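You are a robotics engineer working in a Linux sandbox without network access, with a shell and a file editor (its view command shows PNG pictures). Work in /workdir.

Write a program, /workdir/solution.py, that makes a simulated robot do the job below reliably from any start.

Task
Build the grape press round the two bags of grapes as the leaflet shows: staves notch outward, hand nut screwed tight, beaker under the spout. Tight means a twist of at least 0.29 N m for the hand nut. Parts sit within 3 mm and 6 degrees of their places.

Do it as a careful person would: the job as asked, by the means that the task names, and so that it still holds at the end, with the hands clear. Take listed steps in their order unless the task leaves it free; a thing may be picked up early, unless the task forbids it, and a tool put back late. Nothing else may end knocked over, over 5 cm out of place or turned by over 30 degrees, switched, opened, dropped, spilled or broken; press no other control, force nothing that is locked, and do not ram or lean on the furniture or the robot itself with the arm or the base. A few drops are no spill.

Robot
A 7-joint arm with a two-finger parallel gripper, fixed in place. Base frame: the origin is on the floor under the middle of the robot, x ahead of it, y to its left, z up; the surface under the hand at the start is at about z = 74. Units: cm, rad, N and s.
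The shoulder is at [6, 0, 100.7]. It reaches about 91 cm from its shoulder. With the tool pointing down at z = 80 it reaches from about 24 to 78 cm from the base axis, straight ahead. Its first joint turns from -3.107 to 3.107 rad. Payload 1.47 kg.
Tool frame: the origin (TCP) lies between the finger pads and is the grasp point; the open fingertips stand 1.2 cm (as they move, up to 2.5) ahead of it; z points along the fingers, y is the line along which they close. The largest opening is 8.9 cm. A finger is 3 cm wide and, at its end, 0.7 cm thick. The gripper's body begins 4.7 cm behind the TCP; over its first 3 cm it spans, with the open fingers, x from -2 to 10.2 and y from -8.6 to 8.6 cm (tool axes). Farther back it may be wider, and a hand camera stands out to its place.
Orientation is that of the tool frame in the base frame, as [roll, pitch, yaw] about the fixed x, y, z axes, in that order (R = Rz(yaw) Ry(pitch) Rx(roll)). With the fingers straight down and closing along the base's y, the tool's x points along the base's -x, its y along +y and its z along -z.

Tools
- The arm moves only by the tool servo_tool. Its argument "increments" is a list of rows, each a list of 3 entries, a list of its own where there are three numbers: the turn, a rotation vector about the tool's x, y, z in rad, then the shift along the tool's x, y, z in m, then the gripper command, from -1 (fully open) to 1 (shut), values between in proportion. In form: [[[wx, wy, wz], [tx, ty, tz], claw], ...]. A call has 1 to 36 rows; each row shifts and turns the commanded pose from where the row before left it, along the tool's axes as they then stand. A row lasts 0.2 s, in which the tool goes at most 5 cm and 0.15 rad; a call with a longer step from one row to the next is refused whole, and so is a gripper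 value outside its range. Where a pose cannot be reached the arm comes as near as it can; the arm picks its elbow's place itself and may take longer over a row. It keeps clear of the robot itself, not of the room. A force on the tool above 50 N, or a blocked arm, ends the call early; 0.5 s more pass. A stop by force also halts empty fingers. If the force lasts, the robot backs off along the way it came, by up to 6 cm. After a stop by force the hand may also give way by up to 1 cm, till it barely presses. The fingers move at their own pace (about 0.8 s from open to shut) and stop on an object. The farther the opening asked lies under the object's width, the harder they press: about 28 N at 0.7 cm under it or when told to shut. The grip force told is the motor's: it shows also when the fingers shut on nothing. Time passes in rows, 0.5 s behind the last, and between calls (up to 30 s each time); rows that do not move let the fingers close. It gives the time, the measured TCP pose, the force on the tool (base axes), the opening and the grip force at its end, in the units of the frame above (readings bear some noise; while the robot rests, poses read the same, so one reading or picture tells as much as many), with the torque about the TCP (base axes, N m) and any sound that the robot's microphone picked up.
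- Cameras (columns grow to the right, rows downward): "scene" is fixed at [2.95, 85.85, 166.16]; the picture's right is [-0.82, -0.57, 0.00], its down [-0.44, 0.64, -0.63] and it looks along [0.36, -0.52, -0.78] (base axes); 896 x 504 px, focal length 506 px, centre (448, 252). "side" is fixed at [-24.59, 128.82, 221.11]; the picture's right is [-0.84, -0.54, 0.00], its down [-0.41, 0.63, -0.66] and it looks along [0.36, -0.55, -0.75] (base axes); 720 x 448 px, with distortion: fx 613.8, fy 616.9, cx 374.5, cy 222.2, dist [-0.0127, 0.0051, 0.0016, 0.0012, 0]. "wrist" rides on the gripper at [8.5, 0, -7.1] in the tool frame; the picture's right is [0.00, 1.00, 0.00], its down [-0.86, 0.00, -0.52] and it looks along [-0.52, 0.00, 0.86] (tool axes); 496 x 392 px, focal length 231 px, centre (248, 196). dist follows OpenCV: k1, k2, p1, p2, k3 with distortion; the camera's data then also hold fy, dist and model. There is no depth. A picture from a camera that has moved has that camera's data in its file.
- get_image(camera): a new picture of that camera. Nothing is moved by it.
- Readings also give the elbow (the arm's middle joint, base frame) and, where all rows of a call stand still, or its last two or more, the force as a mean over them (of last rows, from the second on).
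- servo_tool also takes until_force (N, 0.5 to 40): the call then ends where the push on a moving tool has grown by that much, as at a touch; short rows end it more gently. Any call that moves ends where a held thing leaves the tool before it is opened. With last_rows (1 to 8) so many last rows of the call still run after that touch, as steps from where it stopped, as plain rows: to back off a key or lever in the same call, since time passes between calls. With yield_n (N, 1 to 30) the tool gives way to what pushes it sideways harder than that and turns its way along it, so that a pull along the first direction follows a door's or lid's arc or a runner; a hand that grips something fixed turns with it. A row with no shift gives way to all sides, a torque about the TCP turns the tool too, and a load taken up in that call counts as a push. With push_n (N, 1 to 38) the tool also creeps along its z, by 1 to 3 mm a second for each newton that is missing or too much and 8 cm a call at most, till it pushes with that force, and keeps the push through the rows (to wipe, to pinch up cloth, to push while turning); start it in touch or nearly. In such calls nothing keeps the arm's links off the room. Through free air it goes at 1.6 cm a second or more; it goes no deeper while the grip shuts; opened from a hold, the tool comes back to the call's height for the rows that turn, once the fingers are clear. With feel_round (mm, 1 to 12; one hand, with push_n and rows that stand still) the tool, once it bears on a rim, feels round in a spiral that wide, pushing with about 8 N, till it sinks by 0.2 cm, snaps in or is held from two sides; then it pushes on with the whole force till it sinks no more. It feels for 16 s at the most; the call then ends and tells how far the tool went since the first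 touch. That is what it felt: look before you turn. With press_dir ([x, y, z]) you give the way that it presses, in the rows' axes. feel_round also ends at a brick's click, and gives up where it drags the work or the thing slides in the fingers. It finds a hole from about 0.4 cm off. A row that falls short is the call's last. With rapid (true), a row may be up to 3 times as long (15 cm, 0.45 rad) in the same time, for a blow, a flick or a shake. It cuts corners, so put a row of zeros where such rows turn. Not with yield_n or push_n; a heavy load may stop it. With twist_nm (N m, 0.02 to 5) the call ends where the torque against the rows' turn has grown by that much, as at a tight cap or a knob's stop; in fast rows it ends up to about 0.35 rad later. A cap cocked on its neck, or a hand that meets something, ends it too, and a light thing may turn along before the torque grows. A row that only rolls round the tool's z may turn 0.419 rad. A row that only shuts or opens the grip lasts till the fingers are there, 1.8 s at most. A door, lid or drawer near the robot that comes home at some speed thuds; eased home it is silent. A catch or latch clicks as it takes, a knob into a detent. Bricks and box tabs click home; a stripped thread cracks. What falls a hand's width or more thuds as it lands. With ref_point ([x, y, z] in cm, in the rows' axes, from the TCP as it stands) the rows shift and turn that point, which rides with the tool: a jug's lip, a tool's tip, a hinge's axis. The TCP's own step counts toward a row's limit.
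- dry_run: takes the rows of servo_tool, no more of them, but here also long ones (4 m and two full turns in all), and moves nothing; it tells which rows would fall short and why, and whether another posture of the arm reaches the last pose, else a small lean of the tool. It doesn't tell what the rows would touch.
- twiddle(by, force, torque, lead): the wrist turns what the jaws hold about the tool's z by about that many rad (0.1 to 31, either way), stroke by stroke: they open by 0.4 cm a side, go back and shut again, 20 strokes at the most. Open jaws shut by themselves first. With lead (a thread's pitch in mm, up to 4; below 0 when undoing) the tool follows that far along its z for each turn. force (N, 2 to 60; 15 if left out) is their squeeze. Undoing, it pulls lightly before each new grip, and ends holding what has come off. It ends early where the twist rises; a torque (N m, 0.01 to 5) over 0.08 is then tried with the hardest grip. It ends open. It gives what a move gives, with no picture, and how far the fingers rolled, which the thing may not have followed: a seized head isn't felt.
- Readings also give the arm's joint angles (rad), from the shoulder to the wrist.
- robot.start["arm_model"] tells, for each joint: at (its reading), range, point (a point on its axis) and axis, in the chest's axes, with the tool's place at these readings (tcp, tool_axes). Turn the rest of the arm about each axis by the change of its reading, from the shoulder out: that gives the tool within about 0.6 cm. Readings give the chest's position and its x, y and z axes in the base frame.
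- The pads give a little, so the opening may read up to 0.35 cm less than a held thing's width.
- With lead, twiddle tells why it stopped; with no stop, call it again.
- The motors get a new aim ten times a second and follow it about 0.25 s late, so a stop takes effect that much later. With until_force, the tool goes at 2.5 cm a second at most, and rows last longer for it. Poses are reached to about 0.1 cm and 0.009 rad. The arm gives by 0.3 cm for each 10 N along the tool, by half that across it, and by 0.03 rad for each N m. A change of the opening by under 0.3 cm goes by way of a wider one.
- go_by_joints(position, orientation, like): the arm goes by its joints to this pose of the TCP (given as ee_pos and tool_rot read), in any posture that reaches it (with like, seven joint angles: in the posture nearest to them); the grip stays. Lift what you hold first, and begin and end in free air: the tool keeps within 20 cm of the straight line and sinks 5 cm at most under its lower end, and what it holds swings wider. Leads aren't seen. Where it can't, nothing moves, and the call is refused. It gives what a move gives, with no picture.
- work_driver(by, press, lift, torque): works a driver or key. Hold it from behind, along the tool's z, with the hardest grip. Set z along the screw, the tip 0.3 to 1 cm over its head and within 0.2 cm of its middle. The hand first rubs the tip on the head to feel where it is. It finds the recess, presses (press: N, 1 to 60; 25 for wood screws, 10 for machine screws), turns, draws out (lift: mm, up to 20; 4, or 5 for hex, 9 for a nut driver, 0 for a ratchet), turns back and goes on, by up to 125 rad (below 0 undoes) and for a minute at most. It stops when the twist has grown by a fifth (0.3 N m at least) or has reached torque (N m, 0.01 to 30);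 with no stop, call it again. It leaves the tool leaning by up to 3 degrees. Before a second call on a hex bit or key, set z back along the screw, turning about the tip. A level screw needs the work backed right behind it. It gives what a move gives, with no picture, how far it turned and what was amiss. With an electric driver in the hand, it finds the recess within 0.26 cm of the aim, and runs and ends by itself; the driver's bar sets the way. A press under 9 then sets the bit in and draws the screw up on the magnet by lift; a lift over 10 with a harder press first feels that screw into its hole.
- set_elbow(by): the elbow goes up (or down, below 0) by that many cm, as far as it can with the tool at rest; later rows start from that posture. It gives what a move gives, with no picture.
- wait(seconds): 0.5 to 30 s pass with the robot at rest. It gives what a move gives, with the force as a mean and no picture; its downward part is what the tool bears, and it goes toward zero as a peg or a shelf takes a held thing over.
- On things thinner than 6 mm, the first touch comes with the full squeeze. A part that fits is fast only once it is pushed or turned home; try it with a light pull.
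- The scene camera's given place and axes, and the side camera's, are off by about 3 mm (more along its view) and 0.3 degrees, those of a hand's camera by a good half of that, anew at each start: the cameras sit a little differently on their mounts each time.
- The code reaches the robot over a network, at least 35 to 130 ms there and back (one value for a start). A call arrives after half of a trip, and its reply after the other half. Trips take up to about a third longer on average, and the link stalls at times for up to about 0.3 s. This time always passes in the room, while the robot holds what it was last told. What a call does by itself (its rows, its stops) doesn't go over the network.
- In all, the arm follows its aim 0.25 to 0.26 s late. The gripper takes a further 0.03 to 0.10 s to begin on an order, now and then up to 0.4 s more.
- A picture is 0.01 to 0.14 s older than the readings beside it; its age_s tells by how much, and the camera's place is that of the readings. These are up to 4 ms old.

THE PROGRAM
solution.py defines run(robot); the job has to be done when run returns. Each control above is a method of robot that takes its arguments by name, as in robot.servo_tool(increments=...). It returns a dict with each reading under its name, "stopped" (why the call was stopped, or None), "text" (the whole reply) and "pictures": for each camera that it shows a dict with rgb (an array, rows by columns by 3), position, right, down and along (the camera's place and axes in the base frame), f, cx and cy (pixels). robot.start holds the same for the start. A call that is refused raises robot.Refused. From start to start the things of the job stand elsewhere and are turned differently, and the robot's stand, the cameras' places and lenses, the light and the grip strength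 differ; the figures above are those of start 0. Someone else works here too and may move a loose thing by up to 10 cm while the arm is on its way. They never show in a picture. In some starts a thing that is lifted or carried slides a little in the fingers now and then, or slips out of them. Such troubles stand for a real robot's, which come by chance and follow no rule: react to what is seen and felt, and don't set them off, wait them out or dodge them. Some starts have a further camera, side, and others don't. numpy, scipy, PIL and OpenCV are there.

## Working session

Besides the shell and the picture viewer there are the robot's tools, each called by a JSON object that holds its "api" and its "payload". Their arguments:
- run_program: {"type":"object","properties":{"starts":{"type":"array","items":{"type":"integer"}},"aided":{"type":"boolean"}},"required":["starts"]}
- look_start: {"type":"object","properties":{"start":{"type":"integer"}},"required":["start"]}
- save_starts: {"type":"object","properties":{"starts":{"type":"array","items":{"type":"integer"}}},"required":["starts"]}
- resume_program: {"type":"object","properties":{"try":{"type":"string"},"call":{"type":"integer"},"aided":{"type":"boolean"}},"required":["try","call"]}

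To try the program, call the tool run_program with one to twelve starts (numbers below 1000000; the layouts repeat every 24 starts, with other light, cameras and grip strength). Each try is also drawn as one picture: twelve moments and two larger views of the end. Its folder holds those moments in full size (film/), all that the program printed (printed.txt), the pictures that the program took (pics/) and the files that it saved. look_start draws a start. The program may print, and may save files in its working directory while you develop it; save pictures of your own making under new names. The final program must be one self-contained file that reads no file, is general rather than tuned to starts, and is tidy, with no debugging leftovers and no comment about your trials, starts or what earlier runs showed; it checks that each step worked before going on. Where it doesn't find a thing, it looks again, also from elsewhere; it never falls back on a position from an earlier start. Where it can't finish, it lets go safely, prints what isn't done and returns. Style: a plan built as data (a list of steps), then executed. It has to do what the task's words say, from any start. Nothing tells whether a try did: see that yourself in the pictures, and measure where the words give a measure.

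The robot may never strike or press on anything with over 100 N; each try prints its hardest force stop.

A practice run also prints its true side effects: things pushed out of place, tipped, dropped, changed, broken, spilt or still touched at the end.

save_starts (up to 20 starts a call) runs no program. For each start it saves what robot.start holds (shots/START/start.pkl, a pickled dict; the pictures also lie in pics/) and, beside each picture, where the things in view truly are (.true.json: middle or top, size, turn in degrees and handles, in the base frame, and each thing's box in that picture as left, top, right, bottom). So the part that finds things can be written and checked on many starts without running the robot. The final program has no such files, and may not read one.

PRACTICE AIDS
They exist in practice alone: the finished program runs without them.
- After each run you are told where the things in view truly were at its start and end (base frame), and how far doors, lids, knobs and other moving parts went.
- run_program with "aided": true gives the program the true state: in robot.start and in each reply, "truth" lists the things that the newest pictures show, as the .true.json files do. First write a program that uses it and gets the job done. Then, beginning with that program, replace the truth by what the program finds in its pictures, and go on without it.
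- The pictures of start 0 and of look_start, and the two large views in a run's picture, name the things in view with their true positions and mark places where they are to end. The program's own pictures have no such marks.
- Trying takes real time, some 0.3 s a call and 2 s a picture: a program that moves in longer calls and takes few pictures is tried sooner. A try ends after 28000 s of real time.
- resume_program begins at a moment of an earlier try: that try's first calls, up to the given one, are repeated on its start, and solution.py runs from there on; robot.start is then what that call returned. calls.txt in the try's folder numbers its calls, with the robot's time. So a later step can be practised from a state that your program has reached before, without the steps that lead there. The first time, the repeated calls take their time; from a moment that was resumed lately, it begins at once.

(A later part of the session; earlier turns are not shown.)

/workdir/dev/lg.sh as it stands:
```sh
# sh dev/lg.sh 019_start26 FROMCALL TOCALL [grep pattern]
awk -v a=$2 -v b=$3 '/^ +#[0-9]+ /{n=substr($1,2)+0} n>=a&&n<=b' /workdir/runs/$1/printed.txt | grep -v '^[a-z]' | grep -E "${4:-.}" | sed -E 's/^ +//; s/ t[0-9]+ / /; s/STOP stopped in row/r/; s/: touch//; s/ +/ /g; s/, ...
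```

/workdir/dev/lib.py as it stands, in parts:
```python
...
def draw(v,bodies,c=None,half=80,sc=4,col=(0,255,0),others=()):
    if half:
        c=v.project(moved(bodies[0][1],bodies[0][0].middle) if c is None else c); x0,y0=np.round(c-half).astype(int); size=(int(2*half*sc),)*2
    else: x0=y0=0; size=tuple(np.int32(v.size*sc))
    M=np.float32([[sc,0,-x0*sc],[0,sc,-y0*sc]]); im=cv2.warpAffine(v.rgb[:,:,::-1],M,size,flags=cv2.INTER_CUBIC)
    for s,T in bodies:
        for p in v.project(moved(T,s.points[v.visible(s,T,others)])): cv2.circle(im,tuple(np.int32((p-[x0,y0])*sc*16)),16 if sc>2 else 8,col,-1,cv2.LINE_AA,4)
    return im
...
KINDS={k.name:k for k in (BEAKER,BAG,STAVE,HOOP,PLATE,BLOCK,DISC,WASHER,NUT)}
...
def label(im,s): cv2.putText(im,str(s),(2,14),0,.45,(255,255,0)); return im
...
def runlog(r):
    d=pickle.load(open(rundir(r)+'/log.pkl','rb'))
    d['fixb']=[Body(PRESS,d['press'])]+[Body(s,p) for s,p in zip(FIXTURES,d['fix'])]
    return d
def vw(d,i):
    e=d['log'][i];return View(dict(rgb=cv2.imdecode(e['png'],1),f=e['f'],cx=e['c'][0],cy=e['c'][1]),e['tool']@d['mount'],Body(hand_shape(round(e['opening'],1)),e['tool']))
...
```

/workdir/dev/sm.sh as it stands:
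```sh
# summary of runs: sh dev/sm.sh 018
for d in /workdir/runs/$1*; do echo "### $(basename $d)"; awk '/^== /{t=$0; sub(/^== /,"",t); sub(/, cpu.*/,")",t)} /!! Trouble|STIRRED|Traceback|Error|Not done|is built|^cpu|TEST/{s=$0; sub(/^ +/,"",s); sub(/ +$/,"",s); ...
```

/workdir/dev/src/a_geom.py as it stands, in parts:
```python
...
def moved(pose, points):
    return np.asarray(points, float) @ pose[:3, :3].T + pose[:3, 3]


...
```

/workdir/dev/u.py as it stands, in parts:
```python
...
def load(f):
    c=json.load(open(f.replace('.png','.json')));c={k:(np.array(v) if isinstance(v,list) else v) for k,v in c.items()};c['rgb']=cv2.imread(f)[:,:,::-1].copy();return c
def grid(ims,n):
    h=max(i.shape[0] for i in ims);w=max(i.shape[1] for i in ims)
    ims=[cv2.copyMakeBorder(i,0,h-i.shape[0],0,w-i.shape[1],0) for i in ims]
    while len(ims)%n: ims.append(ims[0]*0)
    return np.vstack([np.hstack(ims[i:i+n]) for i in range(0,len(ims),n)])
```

{"api": "run_program", "payload": {"starts": [33,41,27,45], "aided": true}}

```text
start 33: the program ran to its end; ended at 1002 s after 600 calls; force stops 0; side effects: none; picture: runs/020_start33/film.png
truly, at the start (base frame, cm): juice beaker middle [33.9, -36.1, 77.4], turned 0.0 degrees; bag of grapes middle [45.1, -27.8, 76.7], turned -39.0 degrees; half round plate middle [25.3, -20.9, 76.4], turned -128.0 degrees; press block middle [26.0, -10.6, 75.1], turned -161.0 degrees; bag of grapes middle [40.3, -49.4, 76.9], turned 136.0 degrees; half round plate middle [22.2, -40.6, 76.4], turned 0.0 degrees; press block middle [44.7, -39.8, 76.0], turned 141.0 degrees; basket stave middle [70.1, 24.1, 79.7], turned -141.0 degrees; basket stave middle [65.3, 20.2, 79.7], turned -141.0 degrees; basket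 stave middle [60.5, 16.3, 79.7], turned -141.0 degrees; basket stave middle [55.7, 12.4, 79.7], turned -141.0 degrees; basket stave middle [74.0, 19.3, 79.7], turned -141.0 degrees; basket stave middle [69.2, 15.4, 79.7], turned -141.0 degrees; basket stave middle [64.4, 11.5, 79.7], turned -141.0 degrees; basket stave middle [59.6, 7.6, 79.7], turned -141.0 degrees; basket hoop middle [71.1, -2.1, 75.9], turned 37.0 degrees
truly, at the end (base frame, cm): juice beaker middle [44.5, -21.2, 77.5], turned -72.0 degrees; bag of grapes middle [29.5, -27.4, 77.0], turned -137.0 degrees; half round plate middle [24.8, -19.5, 76.4], turned -135.0 degrees; press block middle [26.0, -10.6, 75.1], turned -161.0 degrees; bag of grapes middle [40.3, -49.4, 76.9], turned 136.0 degrees; half round plate middle [22.2, -40.6, 76.4], turned 0.0 degrees; press block middle [44.7, -39.8, 76.0], turned 141.0 degrees; basket stave middle [70.1, 24.1, 79.7], turned -141.0 degrees; basket stave middle [65.3, 20.2, 79.7], turned -141.0 degrees; basket stave middle [60.5, 16.3, 79.7], turned -141.0 degrees; basket stave middle [55.7, 12.4, 79.7], turned -141.0 degrees; basket stave middle [74.0, 19.3, 79.7], turned -141.0 degrees; basket stave middle [69.2, 15.4, 79.7], turned -141.0 degrees; basket stave middle [64.4, 11.5, 79.7], turned -141.0 degrees; basket stave middle [59.6, 7.6, 79.7], turned -141.0 degrees; basket hoop middle [71.1, -2.1, 75.9], turned 37.0 degrees

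start 41: the program ran to its end; ended at 859 s after 426 calls; force stops 0; side effects: none; picture: runs/020_start41/film.png
truly, at the start (base frame, cm): juice beaker middle [42.8, -23.7, 77.4], turned -52.0 degrees; bag of grapes middle [67.6, -4.7, 78.0], turned 98.0 degrees; half round plate middle [55.4, -31.4, 75.3], turned -170.0 degrees; press block middle [59.8, -11.7, 76.2], turned 164.0 degrees; bag of grapes middle [56.8, 1.0, 76.7], turned -167.0 degrees; half round plate middle [75.6, -12.6, 75.3], turned -89.0 degrees; press block middle [50.0, -5.9, 76.2], turned 90.0 degrees; basket stave middle [46.2, 58.5, 79.7], turned -102.0 degrees; basket stave middle [44.9, 52.5, 79.7], turned -102.0 degrees; basket stave middle [43.7, 46.4, 79.7], turned -102.0 degrees; basket stave middle [42.4, 40.3, 79.7], turned -102.0 degrees; basket stave middle [52.3, 57.3, 79.7], turned -102.0 degrees; basket stave middle [51.0, 51.2, 79.7], turned -102.0 degrees; basket stave middle [49.7, 45.1, 79.7], turned -102.0 degrees; basket stave middle [48.5, 39.1, 79.7], turned -102.0 degrees; basket hoop middle [64.7, 55.8, 75.9], turned 165.0 degrees
truly, at the end (base frame, cm): juice beaker middle [56.5, 6.5, 77.5], turned -93.0 degrees; bag of grapes middle [87.8, -20.7, 75.9], turned -46.0 degrees; half round plate middle [55.4, -31.4, 75.3], turned -170.0 degrees; press block middle [59.8, -11.7, 76.2], turned 164.0 degrees; bag of grapes middle [48.5, -23.9, 77.0], turned -111.0 degrees; half round plate middle [74.1, -12.6, 75.3], turned -88.0 degrees; press block middle [50.0, -5.9, 76.2], turned 90.0 degrees; basket stave middle [46.2, 58.5, 79.7], turned -102.0 degrees; basket stave middle [44.9, 52.5, 79.7], turned -102.0 degrees; basket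 stave middle [43.7, 46.4, 79.7], turned -102.0 degrees; basket stave middle [42.4, 40.3, 79.7], turned -102.0 degrees; basket stave middle [52.3, 57.3, 79.7], turned -102.0 degrees; basket stave middle [51.0, 51.2, 79.7], turned -102.0 degrees; basket stave middle [49.7, 45.1, 79.7], turned -102.0 degrees; basket stave middle [48.5, 39.1, 79.7], turned -102.0 degrees; basket hoop middle [64.7, 55.8, 75.9], turned 165.0 degrees

start 27: the program ran to its end; ended at 346 s after 172 calls; force stops 0; side effects: none; picture: runs/020_start27/film.png
truly, at the start (base frame, cm): juice beaker middle [41.1, -21.5, 77.4], turned 170.0 degrees; bag of grapes middle [64.0, -0.5, 78.0], turned 31.0 degrees; half round plate middle [57.0, -25.5, 75.3], turned -168.0 degrees; press block middle [37.4, 9.0, 75.1], turned 162.0 degrees; bag of grapes middle [68.5, -13.6, 78.0], turned -70.0 degrees; half round plate middle [58.9, -15.4, 76.4], turned -90.0 degrees; press block middle [72.2, 10.7, 75.1], turned -98.0 degrees; basket stave middle [40.4, 59.6, 79.7], turned -91.0 degrees; basket stave middle [40.2, 53.4, 79.7], turned -91.0 degrees; basket stave middle [40.1, 47.2, 79.7], turned -91.0 degrees; basket stave middle [40.0, 41.0, 79.7], turned -91.0 degrees; basket stave middle [46.6, 59.5, 79.7], turned -91.0 degrees; basket stave middle [46.4, 53.3, 79.7], turned -91.0 degrees; basket stave middle [46.3, 47.1, 79.7], turned -91.0 degrees; basket stave middle [46.1, 40.9, 79.7], turned -91.0 degrees; basket hoop middle [62.5, 59.9, 75.8], turned 118.0 degrees
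truly, at the end (base frame, cm): juice beaker middle [56.6, 11.5, 77.5], turned 128.0 degrees; bag of grapes middle [59.2, 22.8, 84.1], turned -89.0 degrees; half round plate middle [57.0, -25.5, 75.3], turned -168.0 degrees; press block middle [37.4, 9.0, 75.1], turned 162.0 degrees; bag of grapes middle [53.8, 22.8, 84.1], turned 89.0 degrees; half round plate middle [58.9, -15.4, 76.4], turned -90.0 degrees; press block middle [72.2, 10.7, 75.1], turned -98.0 degrees; basket stave middle [40.4, 59.6, 79.7], turned -91.0 degrees; basket stave middle [40.2, 53.4, 79.7], turned -91.0 degrees; basket stave middle [40.1, 47.2, 79.7], turned -91.0 degrees; basket stave middle [40.0, 41.0, 79.7], turned -91.0 degrees; basket stave middle [46.6, 59.5, 79.7], turned -91.0 degrees; basket stave middle [46.4, 53.3, 79.7], turned -91.0 degrees; basket stave middle [46.3, 47.1, 79.7], turned -91.0 degrees; basket stave middle [46.1, 40.9, 79.7], turned -91.0 degrees; basket hoop middle [62.5, 59.9, 75.8], turned 118.0 degrees

start 45: the program ran to its end; ended at 791 s after 463 calls; force stops 0; side effects: none; picture: runs/020_start45/film.png
truly, at the start (base frame, cm): juice beaker middle [47.7, -28.4, 76.8], turned 168.0 degrees; bag of grapes middle [84.7, -13.6, 76.9], turned -73.0 degrees; half round plate middle [68.2, -6.9, 76.4], turned -90.0 degrees; press block middle [57.9, -3.4, 76.2], turned 103.0 degrees; bag of grapes middle [61.5, -31.4, 76.9], turned 162.0 degrees; half round plate middle [68.3, -19.3, 76.4], turned -90.0 degrees; press block middle [75.8, -20.2, 76.2], turned -142.0 degrees; basket stave middle [51.9, 55.2, 79.7], turned -91.0 degrees; basket stave middle [51.8, 49.0, 79.7], turned -91.0 degrees; basket stave middle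 [51.7, 42.8, 79.7], turned -91.0 degrees; basket stave middle [51.6, 36.6, 79.7], turned -91.0 degrees; basket stave middle [58.1, 55.1, 79.7], turned -91.0 degrees; basket stave middle [58.0, 48.9, 79.7], turned -91.0 degrees; basket stave middle [57.9, 42.7, 79.7], turned -91.0 degrees; basket stave middle [57.8, 36.5, 79.7], turned -91.0 degrees; basket hoop middle [73.1, 50.2, 75.9], turned -82.0 degrees
truly, at the end (base frame, cm): juice beaker middle [66.5, 6.5, 77.5], turned -158.0 degrees; bag of grapes middle [86.7, -12.1, 76.9], turned 16.0 degrees; half round plate middle [68.2, -6.9, 76.4], turned -90.0 degrees; press block middle [57.9, -3.4, 76.2], turned 103.0 degrees; bag of grapes middle [61.5, -31.4, 76.9], turned 162.0 degrees; half round plate middle [68.3, -19.3, 76.4], turned -90.0 degrees; press block middle [75.8, -20.2, 76.2], turned -143.0 degrees; basket stave middle [51.9, 55.2, 79.7], turned -91.0 degrees; basket stave middle [51.8, 49.0, 79.7], turned -91.0 degrees; basket stave middle [51.7, 42.8, 79.7], turned -91.0 degrees; basket stave middle [51.6, 36.6, 79.7], turned -91.0 degrees; basket stave middle [58.1, 55.1, 79.7], turned -91.0 degrees; basket stave middle [58.0, 48.9, 79.7], turned -91.0 degrees; basket stave middle [57.9, 42.7, 79.7], turned -91.0 degrees; basket stave middle [57.8, 36.5, 79.7], turned -91.0 degrees; basket hoop middle [73.1, 50.2, 75.9], turned -82.0 degrees
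```

```bash
cd /workdir/dev; sh sm.sh 020 | cut -c1-130
```

```text
### 020_start27
  bag 1 /1 (call 51): TEST drop bag [-0.02 4.22 27.16] u4,-0 y-0.0
  bag 1 /1 (call 51): the part slipped out of the fingers
    found bag [1.99 3.72 9.26] u-123,-186 y7.6 0.76
  bag 2 /1 (call 112): TEST drop bag [-0.00 -4.16 13.15] u4,2 y-180.0
  bag 2 /1 (call 112): the part slipped out of the fingers
    found bag [1.04 -4.06 9.19] u-122,275 y174.8 0.74
  bag 2 /3 (call 166): Traceback (most recent call last):
  bag 2 /3 (call 166): if step.title=='stave 1': raise RuntimeError('TEST stop')
  bag 2 /3 (call 166): RuntimeError: TEST stop
  bag 2 /3 (call 166): cpu 123
### 020_start33
  beaker under the spout /1 (call 0): TEST drop bag [30.56 -5.74 9.99] u515,-18 y177.9
  beaker under the spout /1 (call 0): the part slipped out of the fingers
    found bag [28.05 -8.72 2.92] u927,-374v y-112.1 0.75
  beaker under the spout /2 (call 48): STIRRED half plate [24.76 -13.97 1.10] u-0,0 y7.3
  beaker under the spout /2 (call 48): the robot refused: it found no way there; nothing moved
  beaker under the spout /2 (call 48): the half plate is not where it was
    found half plate [24.03 -15.33 1.10] u-0,0 y0.2 0.71
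  beaker under the spout /3 (call 78): the robot refused: it found no way there; nothing moved
  bag 1 /1 (call 129): TEST drop bag [29.11 -1.99 9.78] u-407,11 y-0.7
  bag 1 /1 (call 129): the part slipped out of the fingers
  bag 1 /2 (call 149): the robot refused: it found no way there; nothing moved
    found bag [32.29 0.26 2.96] u-880,474v y61.9 0.78
     x2
  bag 1 /3 (call 212): the bag is not where it was
    found bag [30.17 -1.68 2.95] u296,955v y-17.1 0.75
  bag 1 /4 (call 218): the robot refused: it found no way there; nothing moved
  bag 1 /5 (call 265): the bag is not where it was
    found bag [26.08 -2.47 2.96] u-286,-958v y163.4 0.73
    found bag [26.12 -2.97 2.85] u-85,-996 y175.0 0.74
     x2
  bag 1 /8 (call 311): the robot refused: it found no way there; nothing moved
  bag 1 /9 (call 359): the bag is not where it was
  bag 1 /10 (call 364): the robot refused: it found no way there; nothing moved
    found bag [25.60 -3.22 2.86] u-225,-974 y167.1 0.71
     x2
  bag 1 /11 (call 427): the bag is not where it was
    found bag [24.60 -8.43 3.01] u115,993v y-6.2 0.74
  bag 1 /12 (call 432): the robot refused: it found no way there; nothing moved
  bag 1 /13 (call 481): the bag is not where it was
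    found bag [24.92 -2.74 3.03] u-158,-987v y170.8 0.68
  bag 1 /14 (call 486): the robot refused: it found no way there; nothing moved
  bag 1 /15 (call 533): the bag is not where it was
  bag 1 /16 (call 538): the robot refused: it found no way there; nothing moved
    found bag [25.48 -2.98 2.79] u10,-1000 y-179.2 0.73
     x2
  bag 1 /16 (call 538): Not done: bag 1, bag 2, stave 1, stave 2, stave 3, stave 4, stave 5, stave 6, stave 7, stave 8, hoop, half
  bag 1 /16 (call 538): cpu 213
### 020_start41
  beaker under the spout /1 (call 0): the robot refused: it found no way there; nothing moved
  beaker under the spout /1 (call 0): TEST drop bag [36.41 -4.35 21.76] u-154,-488v y-107.4
  beaker under the spout /1 (call 0): the part slipped out of the fingers
    found bag [40.60 -10.81 3.01] u366,931v y158.6 0.73
  beaker under the spout /2 (call 64): the beaker does not go in
  bag 1 /1 (call 191): TEST drop bag [17.62 9.59 15.98] u-30,-79 y-141.0
  bag 1 /1 (call 191): the part slipped out of the fingers
    found bag [16.11 18.36 1.91] u351,-936 y20.5 0.5
  bag 1 /2 (call 210): the robot refused: it found no way there; nothing moved
  bag 1 /3 (call 253): the bag is not where it was
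    found bag [29.41 20.37 3.79] u262,946 y160.0 0.46
  bag 1 /4 (call 260): STIRRED half plate [30.41 18.86 0.01] u0,0 y0.4
  bag 1 /4 (call 260): the half plate is not where it was
    found half plate [30.47 17.44 0.01] u0,0 y2.3 0.54
  bag 1 /5 (call 276): STIRRED bag [29.41 20.37 3.79] u262,946 y160.0
  bag 1 /5 (call 276): the bag has moved
  bag 1 /6 (call 300): there is no free way
     x2
  bag 1 /8 (call 312): the bag has moved
     x4
  bag 1 /12 (call 350): there is no free way
  bag 1 /13 (call 357): the fingers missed the bag
  bag 1 /14 (call 368): the bag is not where it was
    found bag [27.79 21.81 1.86] u274,962 y-16.0 0.63
  bag 1 /15 (call 375): TEST shove bag [27.80 21.84 1.67] u266,964 y-15.7
    found bag [32.31 33.40 1.86] u93,-995v y-174.9 0.64
  bag 1 /16 (call 399): TEST shove bag [32.26 33.42 1.77] u94,-995v y-174.8
  bag 1 /16 (call 399): Not done: bag 1, bag 2, stave 1, stave 2, stave 3, stave 4, stave 5, stave 6, stave 7, stave 8, hoop, half
  bag 1 /16 (call 399): cpu 309
### 020_start45
  bag 1 /1 (call 51): TEST shove bag [31.55 18.21 0.01] u-0,-0 y16.6
    found bag [36.10 17.00 0.01] u-0,-0 y48.3 0.67
  bag 1 /2 (call 62): TEST drop bag [35.29 17.24 8.17] u32,41 y59.1
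  bag 1 /2 (call 62): the part slipped out of the fingers
    found bag [35.87 17.63 0.01] u-0,-0 y66.8 0.61
  bag 1 /15 (call 409): the bag sits askew in the fingers
  bag 1 /16 (call 425): Not done: bag 1, bag 2, stave 1, stave 2, stave 3, stave 4, stave 5, stave 6, stave 7, stave 8, hoop, half
  bag 1 /16 (call 425): cpu 125
```

```bash
cd /workdir/dev; sh lg.sh 020_start33 218 268; ls ../runs/020_start33/film | head -20
```

```text
p60 examine bag: [29.35 -2.41 3.06] u-364,158 y-23.3 trust 0.05 lead 4 moved [0.38 0.01] each [0.05 0.03]
!! Trouble the bag is not where it was
== bag 1 /4 (call 218)
#219 go_by T[35.71 -10.39 20.10] u-264,272v y-52.1 F[ 0. 0.4 -0.4] o7.44 
p61 #221 go_by T[32.33 -0.72 23.23] u4,-1v y15.8 F[0.7 0.9 0.4] o7.44 
p62 #223 go_by T[34.71 6.14 20.74] u-319,-206v y85.8 F[ 0.3 0.4 -0.3] o7.44 
p63 #225 go_by T[25.63 1.43 23.23] u3,2v y128.5 F[-0.7 -0.2 0.9] o7.44 
p64 #227 go_by T[18.17 -5.18 20.51] u321,209v y171.2 F[-1. 0.3 0.4] o7.44 
p65 #229 go_by T[26.25 -5.62 23.18] u1,-1v y-119.1 F[0.5 0.4 0.4] o7.44 
p66 found bag [30.17 -1.68 2.95] u296,955v y-17.1 0.75
#231 go_by T[27.44 4.18 13.96] u253,-292v y-144.4 F[ 0.5 -0.6 0. ] o7.44 
p67 #233 go_by T[34.77 -1.95 13.92] u-249,292v y35.5 F[ 0.2 -0.7 0.1] o7.44 
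p68 examine bag: [30.19 -1.73 2.86] u292,956 y-17.1 trust 0.86 lead 10 moved [0.11 0.02] each [0.93 0.76]
grip bag w 5.8 [34.40 -0.00 5.08] u-732,229v y163.6 tip [ 1.95 -0.46 2.9 ] cost 0.66 way [[0.0, 0.0, 4.0]]
#235 servo3 T[34.75 -1.93 13.92] u-250,291v y35.8 F[0.8 0. 0.2] o7.44 
#236 go_by T[37.73 -1.04 10.83] u-732,228v y163.6 F[-0.1 -0.4 0.8] o7.44 
#237 go_by T[37.69 -1.02 7.98] u-733,229v y163.5 F[-0.3 0. 0. ] o7.44 
p69 #239 servo10 u6 T[34.42 0.08 5.13] u-733,228v y163.5 F[ 0.5 0.3 -0.2] o7.44 
#240 servo3 T[34.46 0.10 5.12] u-735,227v y163.1 F[ 0.9 -0.6 0.5] o5.83 
#241 servo8 u14 L[30.19 -1.73 6.80] u293,956 y-17.0 F[-0.3 0. -0.9] o5.83 
#242 go_by L[30.18 -1.71 10.43] u293,956 y-17.0 F[ 0.6 -0.6 -1.5] o5.83 
#243 go_by L[30.22 -1.70 10.43] u293,956 y-17.0 F[ 0.1 -0.5 -1.1] o5.83 
p70 held: change [-0.024, 0.01, 0.047, -0.001, 0.0, 0.0] 0.8072246338560378 [30.21 -1.68 10.38] u294,956 y-17.1
put bag [26.88 -1.58 2.74] u384,-143 y159.5
#245 go_by L[30.23 -1.62 14.40] u294,956 y-17.1 F[ 0.1 -0.4 -0.2] o5.83 
!! Trouble the robot refused: it found no way there; nothing moved
#246 servo3 L[27.55 -2.60 14.25] u285,924v y-13.5 F[ 0.5 0. -1. ] o5.83 
#247 servo3 L[25.57 -3.72 14.09] u300,818v y-8.9 F[ 1. -0.2 -0.3] o5.83 
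#248 servo3 L[24.27 -4.73 13.85] u380,654v y-3.9 F[ 0.5 0.2 -1.9] o5.83 
#249 servo3 L[23.39 -5.62 13.26] u515,475v y3.1 F[ 0.7 0.2 -0.4] o5.83 
#250 servo3 L[23.13 -6.29 12.82] u688,304v y14.4 F[ 0.5 0. -1.2] o5.83 
#251 servo3 L[23.31 -6.63 12.25] u855,179v y32.9 F[-0.5 0.1 -1.7] o5.83 
#252 servo3 L[23.90 -6.48 11.84] u970,103v y65.2 F[-0.1 -0.9 -0.8] o5.83 
#253 servo3 L[24.71 -5.94 11.67] u992,60 y107.3 F[-0.4 0.4 -1.1] o5.83 
#254 servo3 L[25.66 -4.92 11.83] u895,31 y135.2 F[-0.4 1. -1.6] o5.83 
#255 servo4 L[26.53 -3.39 12.59] u682,-32 y150.7 F[ 0.2 -0.3 -1.4] o5.83 
#256 servo4 L[26.93 -1.48 14.15] u386,-139 y159.7 F[ 1.1 -0.1 -1.7] o5.83 
#257 go_by L[26.91 -1.56 7.72] u385,-144 y159.6 F[ 0.4 -0.3 -1.4] o5.83 
p71 held: change [0.005, 0.01, 0.012, -0.005, 0.002, -0.001] 0.7070274681970165 [26.94 -1.58 7.73] u383,-140 y159.7
#259 servo4 u6 L[26.84 -1.42 5.78] u383,-141 y159.7 F[-0.3 0.4 -0.3] o5.83 
p72 held: change [0.024, -0.006, -0.024, -0.001, -0.003, 0.001] 0.6742623508058865 [26.84 -1.40 5.78] u382,-140 y159.5
#261 servo1 u10 L[26.90 -1.53 5.73] u382,-140 y159.5 F[-0.1 -0.5 -1.2] o5.83 
#262 servo25 u8 L[26.92 -1.58 2.80] u378,-140 y159.5 F[-0.8 0. 2.5] o5.83 r 25 
#263 servo3 T[25.19 0.77 6.99] u565,-741v y41.9 F[ 0.8 -0.4 0.6] o7.44 
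#264 servo11 u14 T[20.06 2.61 6.90] u566,-740v y42.0 F[0.2 0.2 1.1] o7.44 
#265 servo8 u14 T[20.12 2.59 10.80] u564,-742v y41.8 F[-0.1 0.7 1. ] o7.44 
== bag 1 /5 (call 265)
#266 go_by T[20.10 2.56 13.95] u564,-742v y41.8 F[-0.8 -0.4 0. ] o7.44 
#267 go_by T[23.77 -3.84 16.56] u319,210v y128.2 F[0.4 0.3 0.4] o7.44 
p73 
00_0s.png
01_23s.png
02_94s.png
03_138s.png
04_184s.png
05_234s.png
06_297s.png
07_372s.png
08_468s.png
09_644s.png
10_811s.png
11_1002s.png
```

View /workdir/runs/020_start33/film.png

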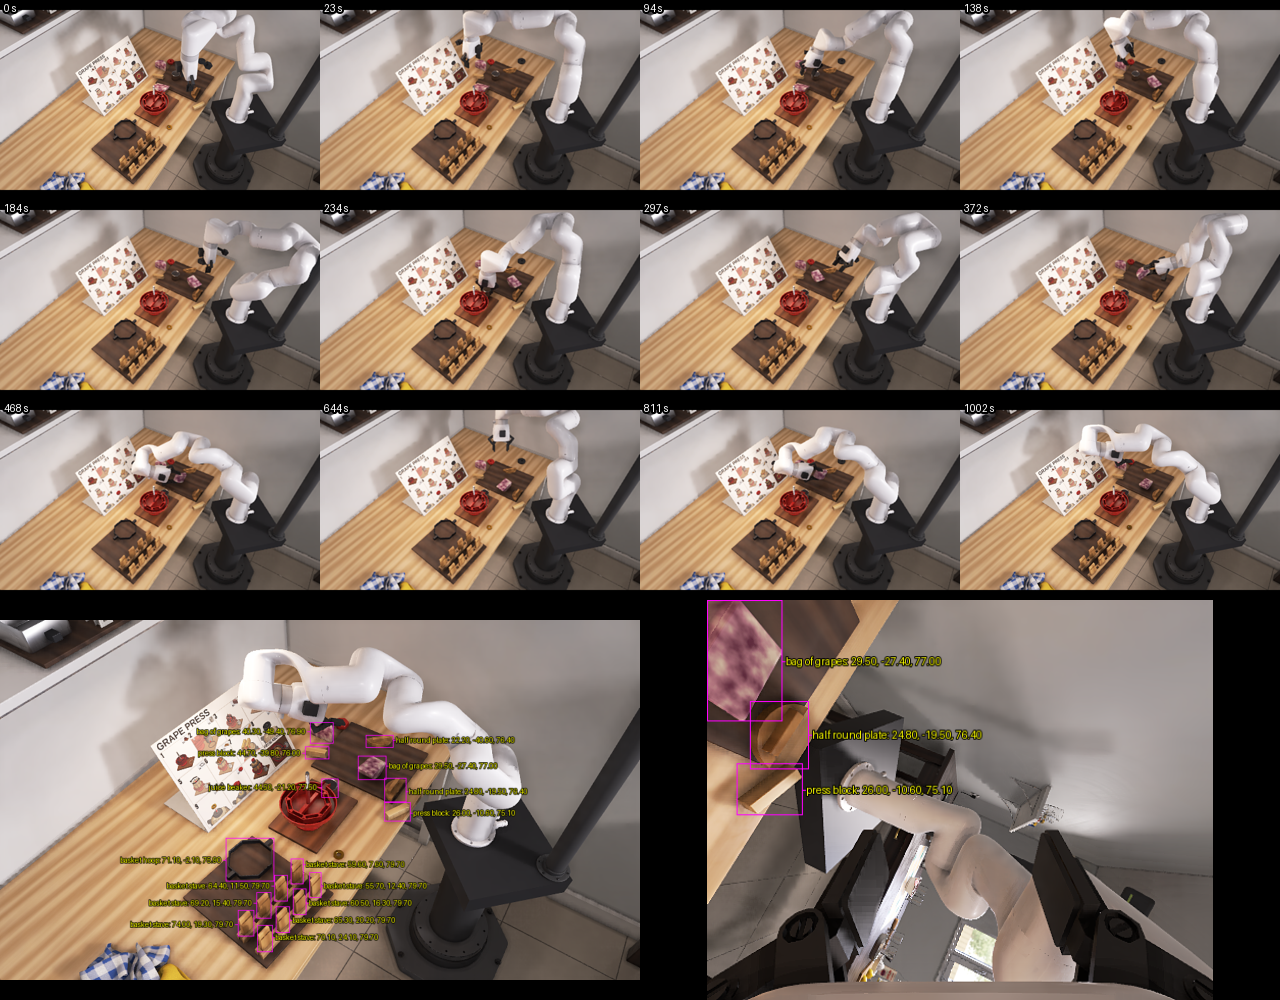

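```bash
cd /workdir/dev; for r in 018_start33 019_start35 019_start37; do echo "#### $r"; grep -v "PIC" ../runs/$r/printed.txt | awk '/examine bag/{e=$0} /grip bag w 8.1/{print e; n=14} n>0{print; n--} /Trouble/{n=0}' | grep -v go_by | sed -E 's/^ +//; s/ t[0-9]+ / /; s/ +/ /g' | cut -c1-150 | head -64; done; python - <<'E'
import json,glob
for s in (0,9,17):
    f=glob.glob(f'/workdir/shots/{s}/pics/*scene*.true.json')[0];d=json.load(open(f));d=d if isinstance(d,list) else d.get('things',d)
    print([ {k:t[k] for k in t if k!='box'} for t in d if 'bag' in t['name']])
E
```

```text
#### 018_start33
examine bag: [12.93 5.00 3.83] u912,40v y-83.7 trust 0.80 moved [0.13 0.04] each [0.71 0.74]
grip bag w 8.1 [14.91 5.29 4.85] u362,231v y-10.6 tip [ 0.44 -0.73 3.26] cost 2.74 way [[0.0, 0.0, 4.0]]
#32 servo3 T[16.40 5.21 14.63] u2,-1v y9.9 F[-0.1 0. 0. ] o8.87 
#36 servo10 u6 T[14.92 5.29 4.87] u367,233v y-10.7 F[-0.5 -0.6 -0.5] o8.87 
#37 servo3 T[14.89 5.30 4.93] u367,235v y-10.7 F[ 1.5 0.7 -0.2] o8.2 
#38 servo8 u14 L[18.24 5.29 5.36] u-913,-42 y96.4 F[-0.3 1.2 -2. ] o8.2 
held: change [-0.109, 0.017, 0.175, -0.012, -0.024, 0.001] 0.7692513027159108 [18.14 5.32 5.09] u-902,-40 y96.7
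put bag [32.00 -6.00 1.11] u-0,0 y135.2
held: change [-0.001, 0.002, 0.015, 0.002, -0.003, 0.005] 0.64972840115451 [31.97 -5.94 6.09] u1,2 y134.8
#44 servo4 u6 L[32.01 -5.95 4.00] u-3,-1 y135.3 F[-0.3 0.3 -1. ] o8.2 
#### 019_start35
examine bag: [15.86 4.93 2.32] u497,-863 y-150.2 trust 0.74 moved [0.42 0.27] each [0.74 0.72]
grip bag w 8.1 [18.14 1.84 4.95] u-496,-74v y-67.3 tip [ 0.36 -0.9 3.61] cost 2.80 way [[0.0, 0.0, 4.0]]
#200 servo3 T[20.47 -0.39 13.45] u-271,264v y40.4 F[0.1 0.4 0. ] o8.88 
#204 servo9 u6 T[18.12 1.89 5.08] u-515,-73v y-67.6 F[ 0.7 0.5 -0.4] o8.88 
#205 servo3 T[18.43 2.04 5.67] u-512,-68v y-67.7 F[ 2.9 -2.4 9.5] o4.46 
#206 servo3 T[18.45 2.03 5.82] u-512,-70v y-67.5 F[-0.2 0.4 0.6] o8.89 
!! Trouble the fingers missed the bag
examine bag: [24.55 6.49 2.87] u707,-707v y-134.9 trust 0.76 moved [0.07 0.01] each [0.77 0.73]
grip bag w 8.1 [25.76 5.58 4.66] u530,-169v y125.4 tip [ 0.53 -0.56 3.5 ] cost 2.61 way [[0.0, 0.0, 4.0]]
#276 servo3 T[29.79 1.16 13.84] u-226,310v y31.2 F[ 0.4 0.4 -0.8] o8.88 
#280 servo10 u6 T[25.85 5.57 4.58] u529,-172v y125.1 F[ 0.6 0.2 -0.1] o8.88 
#281 servo3 T[25.85 5.51 4.64] u529,-162v y125.4 F[-0.5 -0.6 2.6] o8.07 
#282 servo9 u14 L[28.57 2.47 4.44] u-708,706 y45.2 F[-4.2 -0.9 7.3] o4.67 STOP stopped in row 5: the held thing left the tool 
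#283 servo3 T[25.81 5.69 6.54] u533,-156v y124.9 F[ 0.2 0.3 -0.5] o8.36 
!! Trouble the part slipped out of the fingers
examine bag: [29.10 2.62 2.84] u-691,722 y43.8 trust 0.74 moved [0.03 0.01] each [0.78 0.68]
grip bag w 8.1 [26.22 5.95 4.61] u636,-364v y-62.5 tip [ 0.44 -0.73 3.26] cost 2.74 way [[0.0, 0.0, 4.0]]
#471 servo3 T[30.22 1.34 13.73] u-223,312v y30.7 F[-0.4 0.3 -0.5] o8.88 
#475 servo10 u6 T[26.29 5.86 4.58] u629,-360v y-62.4 F[ 0.2 0.5 -0.3] o8.88 
#476 servo3 T[26.27 5.91 4.66] u630,-357v y-62.4 F[0.7 0.5 0.2] o8.11 
#477 servo8 u14 L[29.06 2.66 6.77] u-691,723 y43.9 F[-0.1 -0.3 -0.7] o8.11 
held: change [-0.242, -0.002, 0.295, -0.0, 0.027, -0.004] 0.7531742355813165 [29.18 2.69 10.11] u-687,726v y43.4
put bag [26.00 -8.00 1.10] u0,-0 y90.2
#### 019_start37
examine bag: [31.86 3.91 2.93] u700,-714v y-135.7 trust 0.71 moved [0.23 0.17] each [0.74 0.67]
grip bag w 8.1 [34.81 0.60 4.62] u-652,362v y117.6 tip [ 0.44 -0.73 3.26] cost 2.74 way [[0.0, 0.0, 4.0]]
#224 servo3 T[37.08 -1.33 14.01] u-228,304v y32.0 F[-0.6 0.1 0.1] o8.89 
#228 servo9 u6 T[34.72 0.62 4.62] u-653,361v y118.0 F[-0.3 1.1 0.1] o8.89 
#229 servo3 T[34.76 0.54 4.66] u-650,361v y118.3 F[0.4 0.6 0.1] o8.19 
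#230 servo9 u14 L[31.93 3.83 6.86] u704,-711v y-135.4 F[ 0.2 -0.5 -1.6] o8.19 
held: change [-0.004, 0.007, 0.034, -0.01, -0.012, -0.006] 0.6426051798190705 [31.88 3.89 10.37] u704,-710 y-135.3
put bag [-0.00 2.67 7.20] u-0,0 y0.0
#236 servo3 T[11.41 2.26 21.68] u464,242v y-143.1 F[ 0.2 -0.3 0.5] o8.42 
[{'name': 'bag of grapes', 'centre': [59.0, 12.5, 78.0], 'size': [9.0, 3.8, 5.8], 'yaw': -157.0, 'tilt': 0, 'foot_top_z': [75.1, 80.9]}, {'name': 'bag of grapes', 'centre': [62.3, -3.2, 76.9], 'size': [9.0, 3.8, 5.8], 'yaw': -124.0, 'tilt': 0, 'foot_top_z': [74.0, 79.8]}]
[{'name': 'bag of grapes', 'centre': [45.1, -27.9, 76.7], 'size': [9.0, 3.8, 5.8], 'yaw': -39.0, 'tilt': 66, 'foot_top_z': [73.2, 80.3]}, {'name': 'bag of grapes', 'centre': [40.3, -49.4, 76.9], 'size': [9.0, 3.8, 5.8], 'yaw': 136.0, 'tilt': 0, 'foot_top_z': [74.0, 79.8]}]
[{'name': 'bag of grapes', 'centre': [67.6, -4.7, 78.0], 'size': [9.0, 3.8, 5.8], 'yaw': 98.0, 'tilt': 0, 'foot_top_z': [75.1, 80.9]}, {'name': 'bag of grapes', 'centre': [56.8, 1.0, 76.7], 'size': [9.0, 3.8, 5.8], 'yaw': -167.0, 'tilt': 72, 'foot_top_z': [73.8, 79.5]}]
```

```bash
cd /workdir/dev; sh lg.sh 020_start45 51 190 'examine|grip|put|TEST|!!|=='; echo; sh lg.sh 020_start41 64 190 | grep -v "held: change" | cut -c1-120 | head -50; cat t8.py
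```

```text
examine beaker: [11.31 0.04 1.10] u-0,-0 y12.1 trust 0.75 lead 10 moved [0.16 0.05] each [0.75 0.7 ]
== bag 1 /1 (call 51)
examine bag: [31.55 18.21 0.01] u-0,-0 y16.6 trust 0.70 lead 10 moved [0.12 0.01] each [0.65 0.73]
TEST shove bag [31.55 18.21 0.01] u-0,-0 y16.6
== bag 1 /2 (call 62)
examine bag: [35.91 17.15 -0.16] u42,-35 y48.5 trust 0.68 lead 10 moved [0.29 0.05] each [0.58 0.77]
grip bag w 3.8 [35.58 16.35 4.90] u295,404v y46.7 tip [0.4 0. 2.95] cost 0.23 way [[0.0, 0.0, 4.0]]
put bag [30.00 20.00 0.01] u-0,-0 y111.8
TEST drop bag [35.29 17.24 8.17] u32,41 y59.1
!! Trouble the part slipped out of the fingers
== bag 1 /3 (call 94)
examine bag: [36.06 17.69 -0.17] u-58,-12 y67.6 trust 0.65 lead 10 moved [0.27 0.06] each [0.69 0.6 ]
grip bag w 3.8 [35.34 16.58 4.85] u241,472v y69.3 tip [0.09 0. 2.95] cost 0.31 way [[0.0, 0.0, 4.0]]
put bag [30.00 20.00 0.01] u-0,-0 y91.1
== bag 1 /4 (call 130)
examine bag: [30.16 20.15 -0.13] u-89,-7 y89.8 trust 0.70 lead 10 moved [0.22 0.09] each [0.65 0.72]
grip bag w 3.8 [29.71 17.42 4.90] u78,506v y92.8 tip [-1.47 0. 2.95] cost 1.22 way [[0.0, 0.0, 4.0]]
put bag [30.00 20.00 0.01] u-0,-0 y125.2
== bag 1 /5 (call 155)
examine bag: [30.09 19.95 0.01] u-0,-0 y125.0 trust 0.67 lead 10 moved [0.08 0.01] each [0.6 0.73]
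grip bag w 3.8 [30.82 18.90 5.00] u-405,579v y125.0 tip [0.45 0. 3.26] cost 0.28 way [[0.0, 0.0, 4.0]]
put bag [30.00 20.00 0.01] u-0,-0 y120.4
== bag 1 /6 (call 180)
examine bag: [29.95 20.12 0.01] u-0,-0 y121.1 trust 0.70 lead 10 moved [0.05 0.01] each [0.65 0.72]
grip bag w 3.8 [30.78 18.73 3.57] u-258,428v y121.1 tip [0.4 0. 4.35] cost 0.42 way [[0.0, 0.0, 4.0]]

#64 servo3 T[32.83 -7.37 20.73] u954,151v y-73.5 F[-0.8 0.2 -0.9] o6.1 
!! Trouble the part slipped out of the fingers
== beaker under the spout /2 (call 64)
#65 go_by T[22.60 -8.41 20.28] u357,138v y158.5 F[ 0.2 -0.1 -0.8] o6.1 
p17 #67 go_by T[30.15 -10.20 22.80] u-3,2v y-131.9 F[0. 0. 1.1] o6.1 
p18 #69 go_by T[37.95 -16.88 19.89] u-196,329v y-64.8 F[0.2 0. 0.5] o6.1 
p19 #71 go_by T[36.79 -7.20 22.84] u-0,-1v y3.7 F[-0.9 0.8 0.2] o6.1 
p20 #73 go_by T[40.79 -1.20 20.35] u-359,-132v y72.8 F[0.1 0.2 0.3] o6.1 
p21 #75 go_by T[31.13 -3.80 22.76] u-1,-3v y116.1 F[0.2 0. 0.4] o6.1 
p22 found bag [40.60 -10.81 3.01] u366,931v y158.6 0.73
#77 go_by T[37.28 -8.41 13.68] u375,68v y105.1 F[-0.5 0. -0.7] o6.1 
p23 #79 go_by T[43.77 -12.18 13.69] u-138,356v y15.9 F[-0.5 0.1 1.2] o6.1 
p24 examine bag: [40.71 -10.82 2.94] u363,932v y158.7 trust 0.80 lead 10 moved [0.13 0.08] each [0.8 0.77]
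#81 go_by T[37.13 -13.70 14.16] u379,45v y101.6 F[0. 0.1 0.2] o6.1 
p25 #83 go_by T[43.38 -17.91 14.04] u-112,365v y12.2 F[-0.3 -0.1 -0.3] o6.1 
p26 examine beaker: [41.69 -13.90 1.11] u0,0 y104.9 trust 0.42 lead 0 moved [0.26 0.01] each [0.42 0.42]
grip beaker w 5.2 [41.69 -13.90 4.79] u-0,-0v y59.9 tip [0. 0. 1.4] cost 0.47 way [[0.0, 0.0, 4.0]]
#85 servo3 T[43.35 -17.89 14.04] u-112,365v y12.4 F[ 0.1 -0.4 0.4] o6.76 
#86 go_by T[41.71 -13.87 10.41] u-1,2v y59.9 F[0.5 0.2 0.1] o6.76 
#87 go_by T[41.67 -13.90 9.28] u-1,2v y59.9 F[-0.2 0. -0.6] o6.79 
p27 #89 servo10 u6 T[41.81 -13.90 4.73] u-4,-2v y54.2 F[0.7 0.3 0. ] o6.79 
#90 servo3 T[41.81 -13.91 4.75] u-4,-2v y54.2 F[-1. 0.3 -0.3] o5.07 
#91 servo8 u14 L[41.85 -13.86 5.22] u0,-3 y54.2 F[ 0. -0.3 0.5] o5.07 
#92 go_by L[41.84 -13.86 8.47] u1,-1 y54.2 F[ 0.4 -0.3 0.1] o5.07 
#93 go_by L[41.75 -13.92 8.51] u1,-1 y54.2 F[-0.4 -0.6 -0.7] o5.07 
put beaker [11.35 0.00 1.10] u-0,0 y-0.0
#95 go_by L[13.89 0.03 9.05] u1,1 y149.9 F[ 0.4 0. -0.5] o5.07 
#97 servo15 u6 L[13.92 0.04 1.92] u-0,0 y149.9 F[-0.8 0.3 -0.9] o5.07 
#98 servo6 u6 L[11.34 -0.03 1.89] u-0,0 y149.9 F[-0.6 -0.2 -0.2] o5.07 
#100 servo1 u10 L[11.34 -0.02 1.74] u1,-0 y149.9 F[ 0.4 -0.4 -0.2] o5.07 
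#101 servo10 u8 L[11.36 -0.00 1.59] u-4,3 y149.8 F[-0.4 -0.1 1.3] o5.07 r 5 
#102 servo1 u15 L[11.33 0.00 1.78] u-2,2 y149.8 F[ 0.1 -0.1 -0.2] o5.07 
#104 servo1 u10 L[11.32 0.02 1.76] u-0,1 y149.8 F[-0.4 -1. -0.1] o5.07 
#105 servo10 u8 L[11.41 0.08 1.60] u-0,1 y149.8 F[-0.5 0.8 0.7] o5.07 r 6 
#106 servo1 u15 L[11.46 -0.05 1.66] u-2,2 y149.8 F[-0.2 0.1 -1.5] o5.07 
#108 servo1 u10 L[11.57 -0.00 1.67] u1,-0 y149.8 F[ 0.2 -0.1 -0.8] o5.07 
#109 servo10 u8 L[11.46 -0.09 1.57] u-4,1 y149.7 F[ 0.3 -0.4 -0.8] o5.07 r 6 
#110 servo1 u15 L[11.36 -0.12 1.74] u-4,1 y149.7 F[-0.8 -0.4 -1.8] o5.07 
#112 servo1 u10 L[11.26 0.01 1.73] u4,-3 y149.7 F[ 0.3 -0.7 -0.4] o5.07 
#113 servo10 u8 L[11.30 0.09 1.51] u-4,-1 y150.1 F[0.1 0. 0.5] o5.07 r 6 
#114 servo1 u15 L[11.31 -0.06 1.82] u-3,1 y150.0 F[ 0.5 -0.8 -0.6] o5.07 
#116 servo1 u10 L[11.39 0.14 1.82] u-4,-2 y150.1 F[ 0.1 0.1 -0.3] o5.07 
#117 servo10 u8 L[11.35 0.11 1.41] u-8,-3 y150.0 F[ 0.4 0.8 -0.9] o5.03 r 8 
#118 servo1 u15 L[11.34 -0.12 1.67] u0,1 y150.1 F[-0.2 -0.2 -1. ] o5.03 
#120 servo1 u10 L[11.24 -0.17 1.68] u-1,0 y150.0 F[ 0.4 0.3 -1. ] o5.03 
#121 servo10 u8 L[11.25 -0.09 1.51] u-2,1 y150.0 F[ 1.9 0.1 -0.5] o5.03 r 5 
#122 servo1 u15 L[11.29 -0.13 1.64] u-2,1 y150.0 F[ 0.4 0. -1.2] o5.03 
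#124 servo1 u10 L[11.37 -0.11 1.69] u-2,3 y150.0 F[ 0.4 -0.6 -0.8] o5.03 
#125 servo10 u8 L[11.36 -0.04 1.55] u0,0 y150.2 F[1.1 3. 1.3] o5.03 r 6 
#126 servo1 u15 L[11.46 -0.13 1.73] u-1,2 y150.0 F[0.5 1.1 0.4] o5.03 
from lib import *
F=pickle.load(open('fix.pkl','rb'))
t=time.time();print({k:len(v.grips[0]) for k,v in KINDS.items()},time.time()-t)
def mkworker(s):
    class R: start=start(s%24)
    w=Worker(R,[copy(x) for x in PLAN]);T=pickle.load(open(glob.glob(f'/workdir/runs/00[89]_start{s}/survey.pkl')[0],'rb'))['press'];sc=w.scene=Scene(T)
    for n,sh in (('rack',RACK),('tray',TRAY),('leaf',LEAFLET)): sc.fixtures[sh]=Body(sh,F[s][n])
    sc.parts=[Part(KINDS[n],p) for n,p in pickle.load(open(f'/tmp/parts{s}.pkl','rb'))]
    seats(w);return w
if __name__=='__main__':
  for s in map(int,sys.argv[1:]):
    w=mkworker(s);sc=w.scene;arm=w.arm;txt=f'{s} ';t0=time.time()
    for st in w.plan:
        t=time.time()
        try: p=st.part=w.choose(st)
        except Trouble: txt+=st.title+':MISSING ';continue
        a=w.holds(p);b=Holds(arm,sc,p,st.seat,False);g=shared_grip(a,b)
        c=None if g is None else (a.grip_cost+a.least+b.least)[g]
        if len(sys.argv)==2 and g is not None:
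            G=st.kind.grips[0][g];print(st.title,'w',a.widths[g],'tip',moved(G,[0,0,fingertip(a.widths[g]-.3)]).round(2),'z',G[:3,2].round(2),'x',G[:3,0].round(2),'cost',round(a.grip_cost[g],2),a.cost[:,g].min().round(2),b.cost[:,g].min().round(2),'n',(a.openings>0).sum(),(b.openings>0).sum(),round(time.time()-t,1))
        elif g is None:
            txt+=f"{st.title}:NONE[{'s' if shared_grip(a,a) is None else ''}{'e' if shared_grip(b,b) is None else ''}]"
            if shared_grip(a,a) is not None: txt+='stop' if stopover(arm,sc,p,a,b) else 'NOSTOP'
            txt+=f"({time.time()-t:.0f}s) "
        elif c>3.5: txt+=f"{st.title}:{c:.1f}({time.time()-t:.0f}s) "
        p.pose=st.seat.pose;p.tight=True
    print(txt,round(time.time()-t0),flush=True)
```

```bash
cd /workdir/dev; export OMP_NUM_THREADS=1 OPENBLAS_NUM_THREADS=1; grep -m1 "found beaker" ../runs/020_start41/printed.txt; sh lg.sh 020_start41 93 100 held;  sh lg.sh 020_start41 146 191 'examine|grip|put|TEST|!!|==|u8|servo3|held' | cut -c1-140; python - <<'E'
from lib import *
d=runlog('020_start41');ims=[]
for i in (25,26,28,30):
    e=d['log'][i];B=[(KINDS[k].shape,p) for k,p in e['fits'][-1:]]
    ims.append(label(draw(vw(d,i),B,half=60 if i<28 else 90,sc=3 if i<28 else 2),i))
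for i in (25,26,28,30):
    e=d['log'][i];B=[(KINDS[k].shape,p) for k,p in e['fits'][-1:]]
    ims.append(label(draw(vw(d,i),[],c=moved(B[0][1],B[0][0].middle),half=60 if i<28 else 90,sc=3 if i<28 else 2),i))
cv2.imwrite('../v/a.png',grid(ims,4))
E
```

```text
    found beaker [41.59 -13.64 1.11] u0,0 y99.6 0.53
held: change [-0.006, 0.005, -0.092, 0.002, -0.117, 0.0] 0.5413195818925519 [41.61 -14.13 8.61] u71,93 y54.3
held: change [-0.001, 0.006, 0.001, -0.001, -0.001, -0.0] 0.4865205223247591 [13.89 0.03 9.05] u-0,0 y149.9
held: change [0.001, 0.003, -0.004, 0.0, 0.001, 0.0] 0.601504787690643 [11.34 -0.02 1.89] u1,-0 y149.9
!! Trouble the beaker does not go in
== beaker under the spout /3 (call 146)
held: change [0.002, -0.001, -0.025, -0.001, -0.007, -0.0] 0.4763225646341429 [13.82 -0.02 9.58] u-49,18 y150.3
put beaker [-12.00 -12.00 0.01] u0,0 y110.0
held: change [-0.003, -0.006, 0.012, -0.0, 0.002, -0.0] 0.4474289764696252 [-12.05 -11.97 4.99] u1,-2 y124.7
held: change [-0.002, 0.001, 0.011, 0.001, 0.004, 0.0] 0.43824513979594076 [-12.01 -11.99 3.06] u3,-3 y124.8
#157 servo25 u8 L[-12.02 -11.90 0.35] u-0,-2 y124.8 F[ 0.9 -1.6 0.8] o4.99 r 21 
#158 servo3 T[-11.91 -12.20 3.76] u-86,130v y124.8 F[ 0.8 -0.3 -0.3] o5.47 
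#160 servo3 u14 T[-11.99 -12.17 8.82] u-86,130v y124.8 F[-0.1 0.4 0.1] o5.47 
#162 go_by T[-13.46 -16.10 13.44] u82,373v y172.2 F[0.3 0.4 0.2] o5.47 
examine beaker: [-11.77 -12.22 0.01] u0,0 y136.5 trust 0.71 lead 10 moved [0.53 0.2 ] each [0.73 0.68]
grip beaker w 5.2 [-11.77 -12.22 3.70] u-0,-0v y121.5 tip [0. 0. 1.4] cost 0.47 way [[0.0, 0.0, 4.0]]
#166 servo3 T[-11.57 -11.64 14.23] u0,-1v y37.6 F[ 0.3 1. -0.4] o6.74 
#171 servo3 T[-11.74 -12.31 3.73] u0,0v y117.7 F[-0.2 -0.1 0.3] o5.12 
held: change [-0.01, 0.008, -0.085, -0.002, -0.012, 0.001] 0.8277647897284804 [-11.83 -12.11 8.60] u-8,11 y117.7
put beaker [11.35 0.00 1.10] u-0,0 y-0.0
held: change [0.007, -0.008, 0.051, 0.003, 0.011, -0.001] 0.6993178457554748 [14.00 0.06 9.09] u-11,-8 y15.2
held: change [0.003, 0.005, -0.031, -0.0, -0.007, 0.0] 0.6895486555246939 [11.40 0.01 1.85] u4,-4 y15.1
#184 servo10 u8 L[11.38 0.04 1.26] u4,-4 y15.1 F[-0.6 1. 0.4] o5.12 r 8 
#185 servo3 T[11.28 -0.09 4.93] u4,5v y15.1 F[ 0.4 -0.1 0.1] o5.53 
== beaker under the spout /4 (call 187)
examine beaker: [11.32 0.03 1.11] u0,0 y12.6 trust 0.60 lead 10 moved [0.17 0.04] each [0.55 0.64]
== bag 1 /1 (call 191)
```

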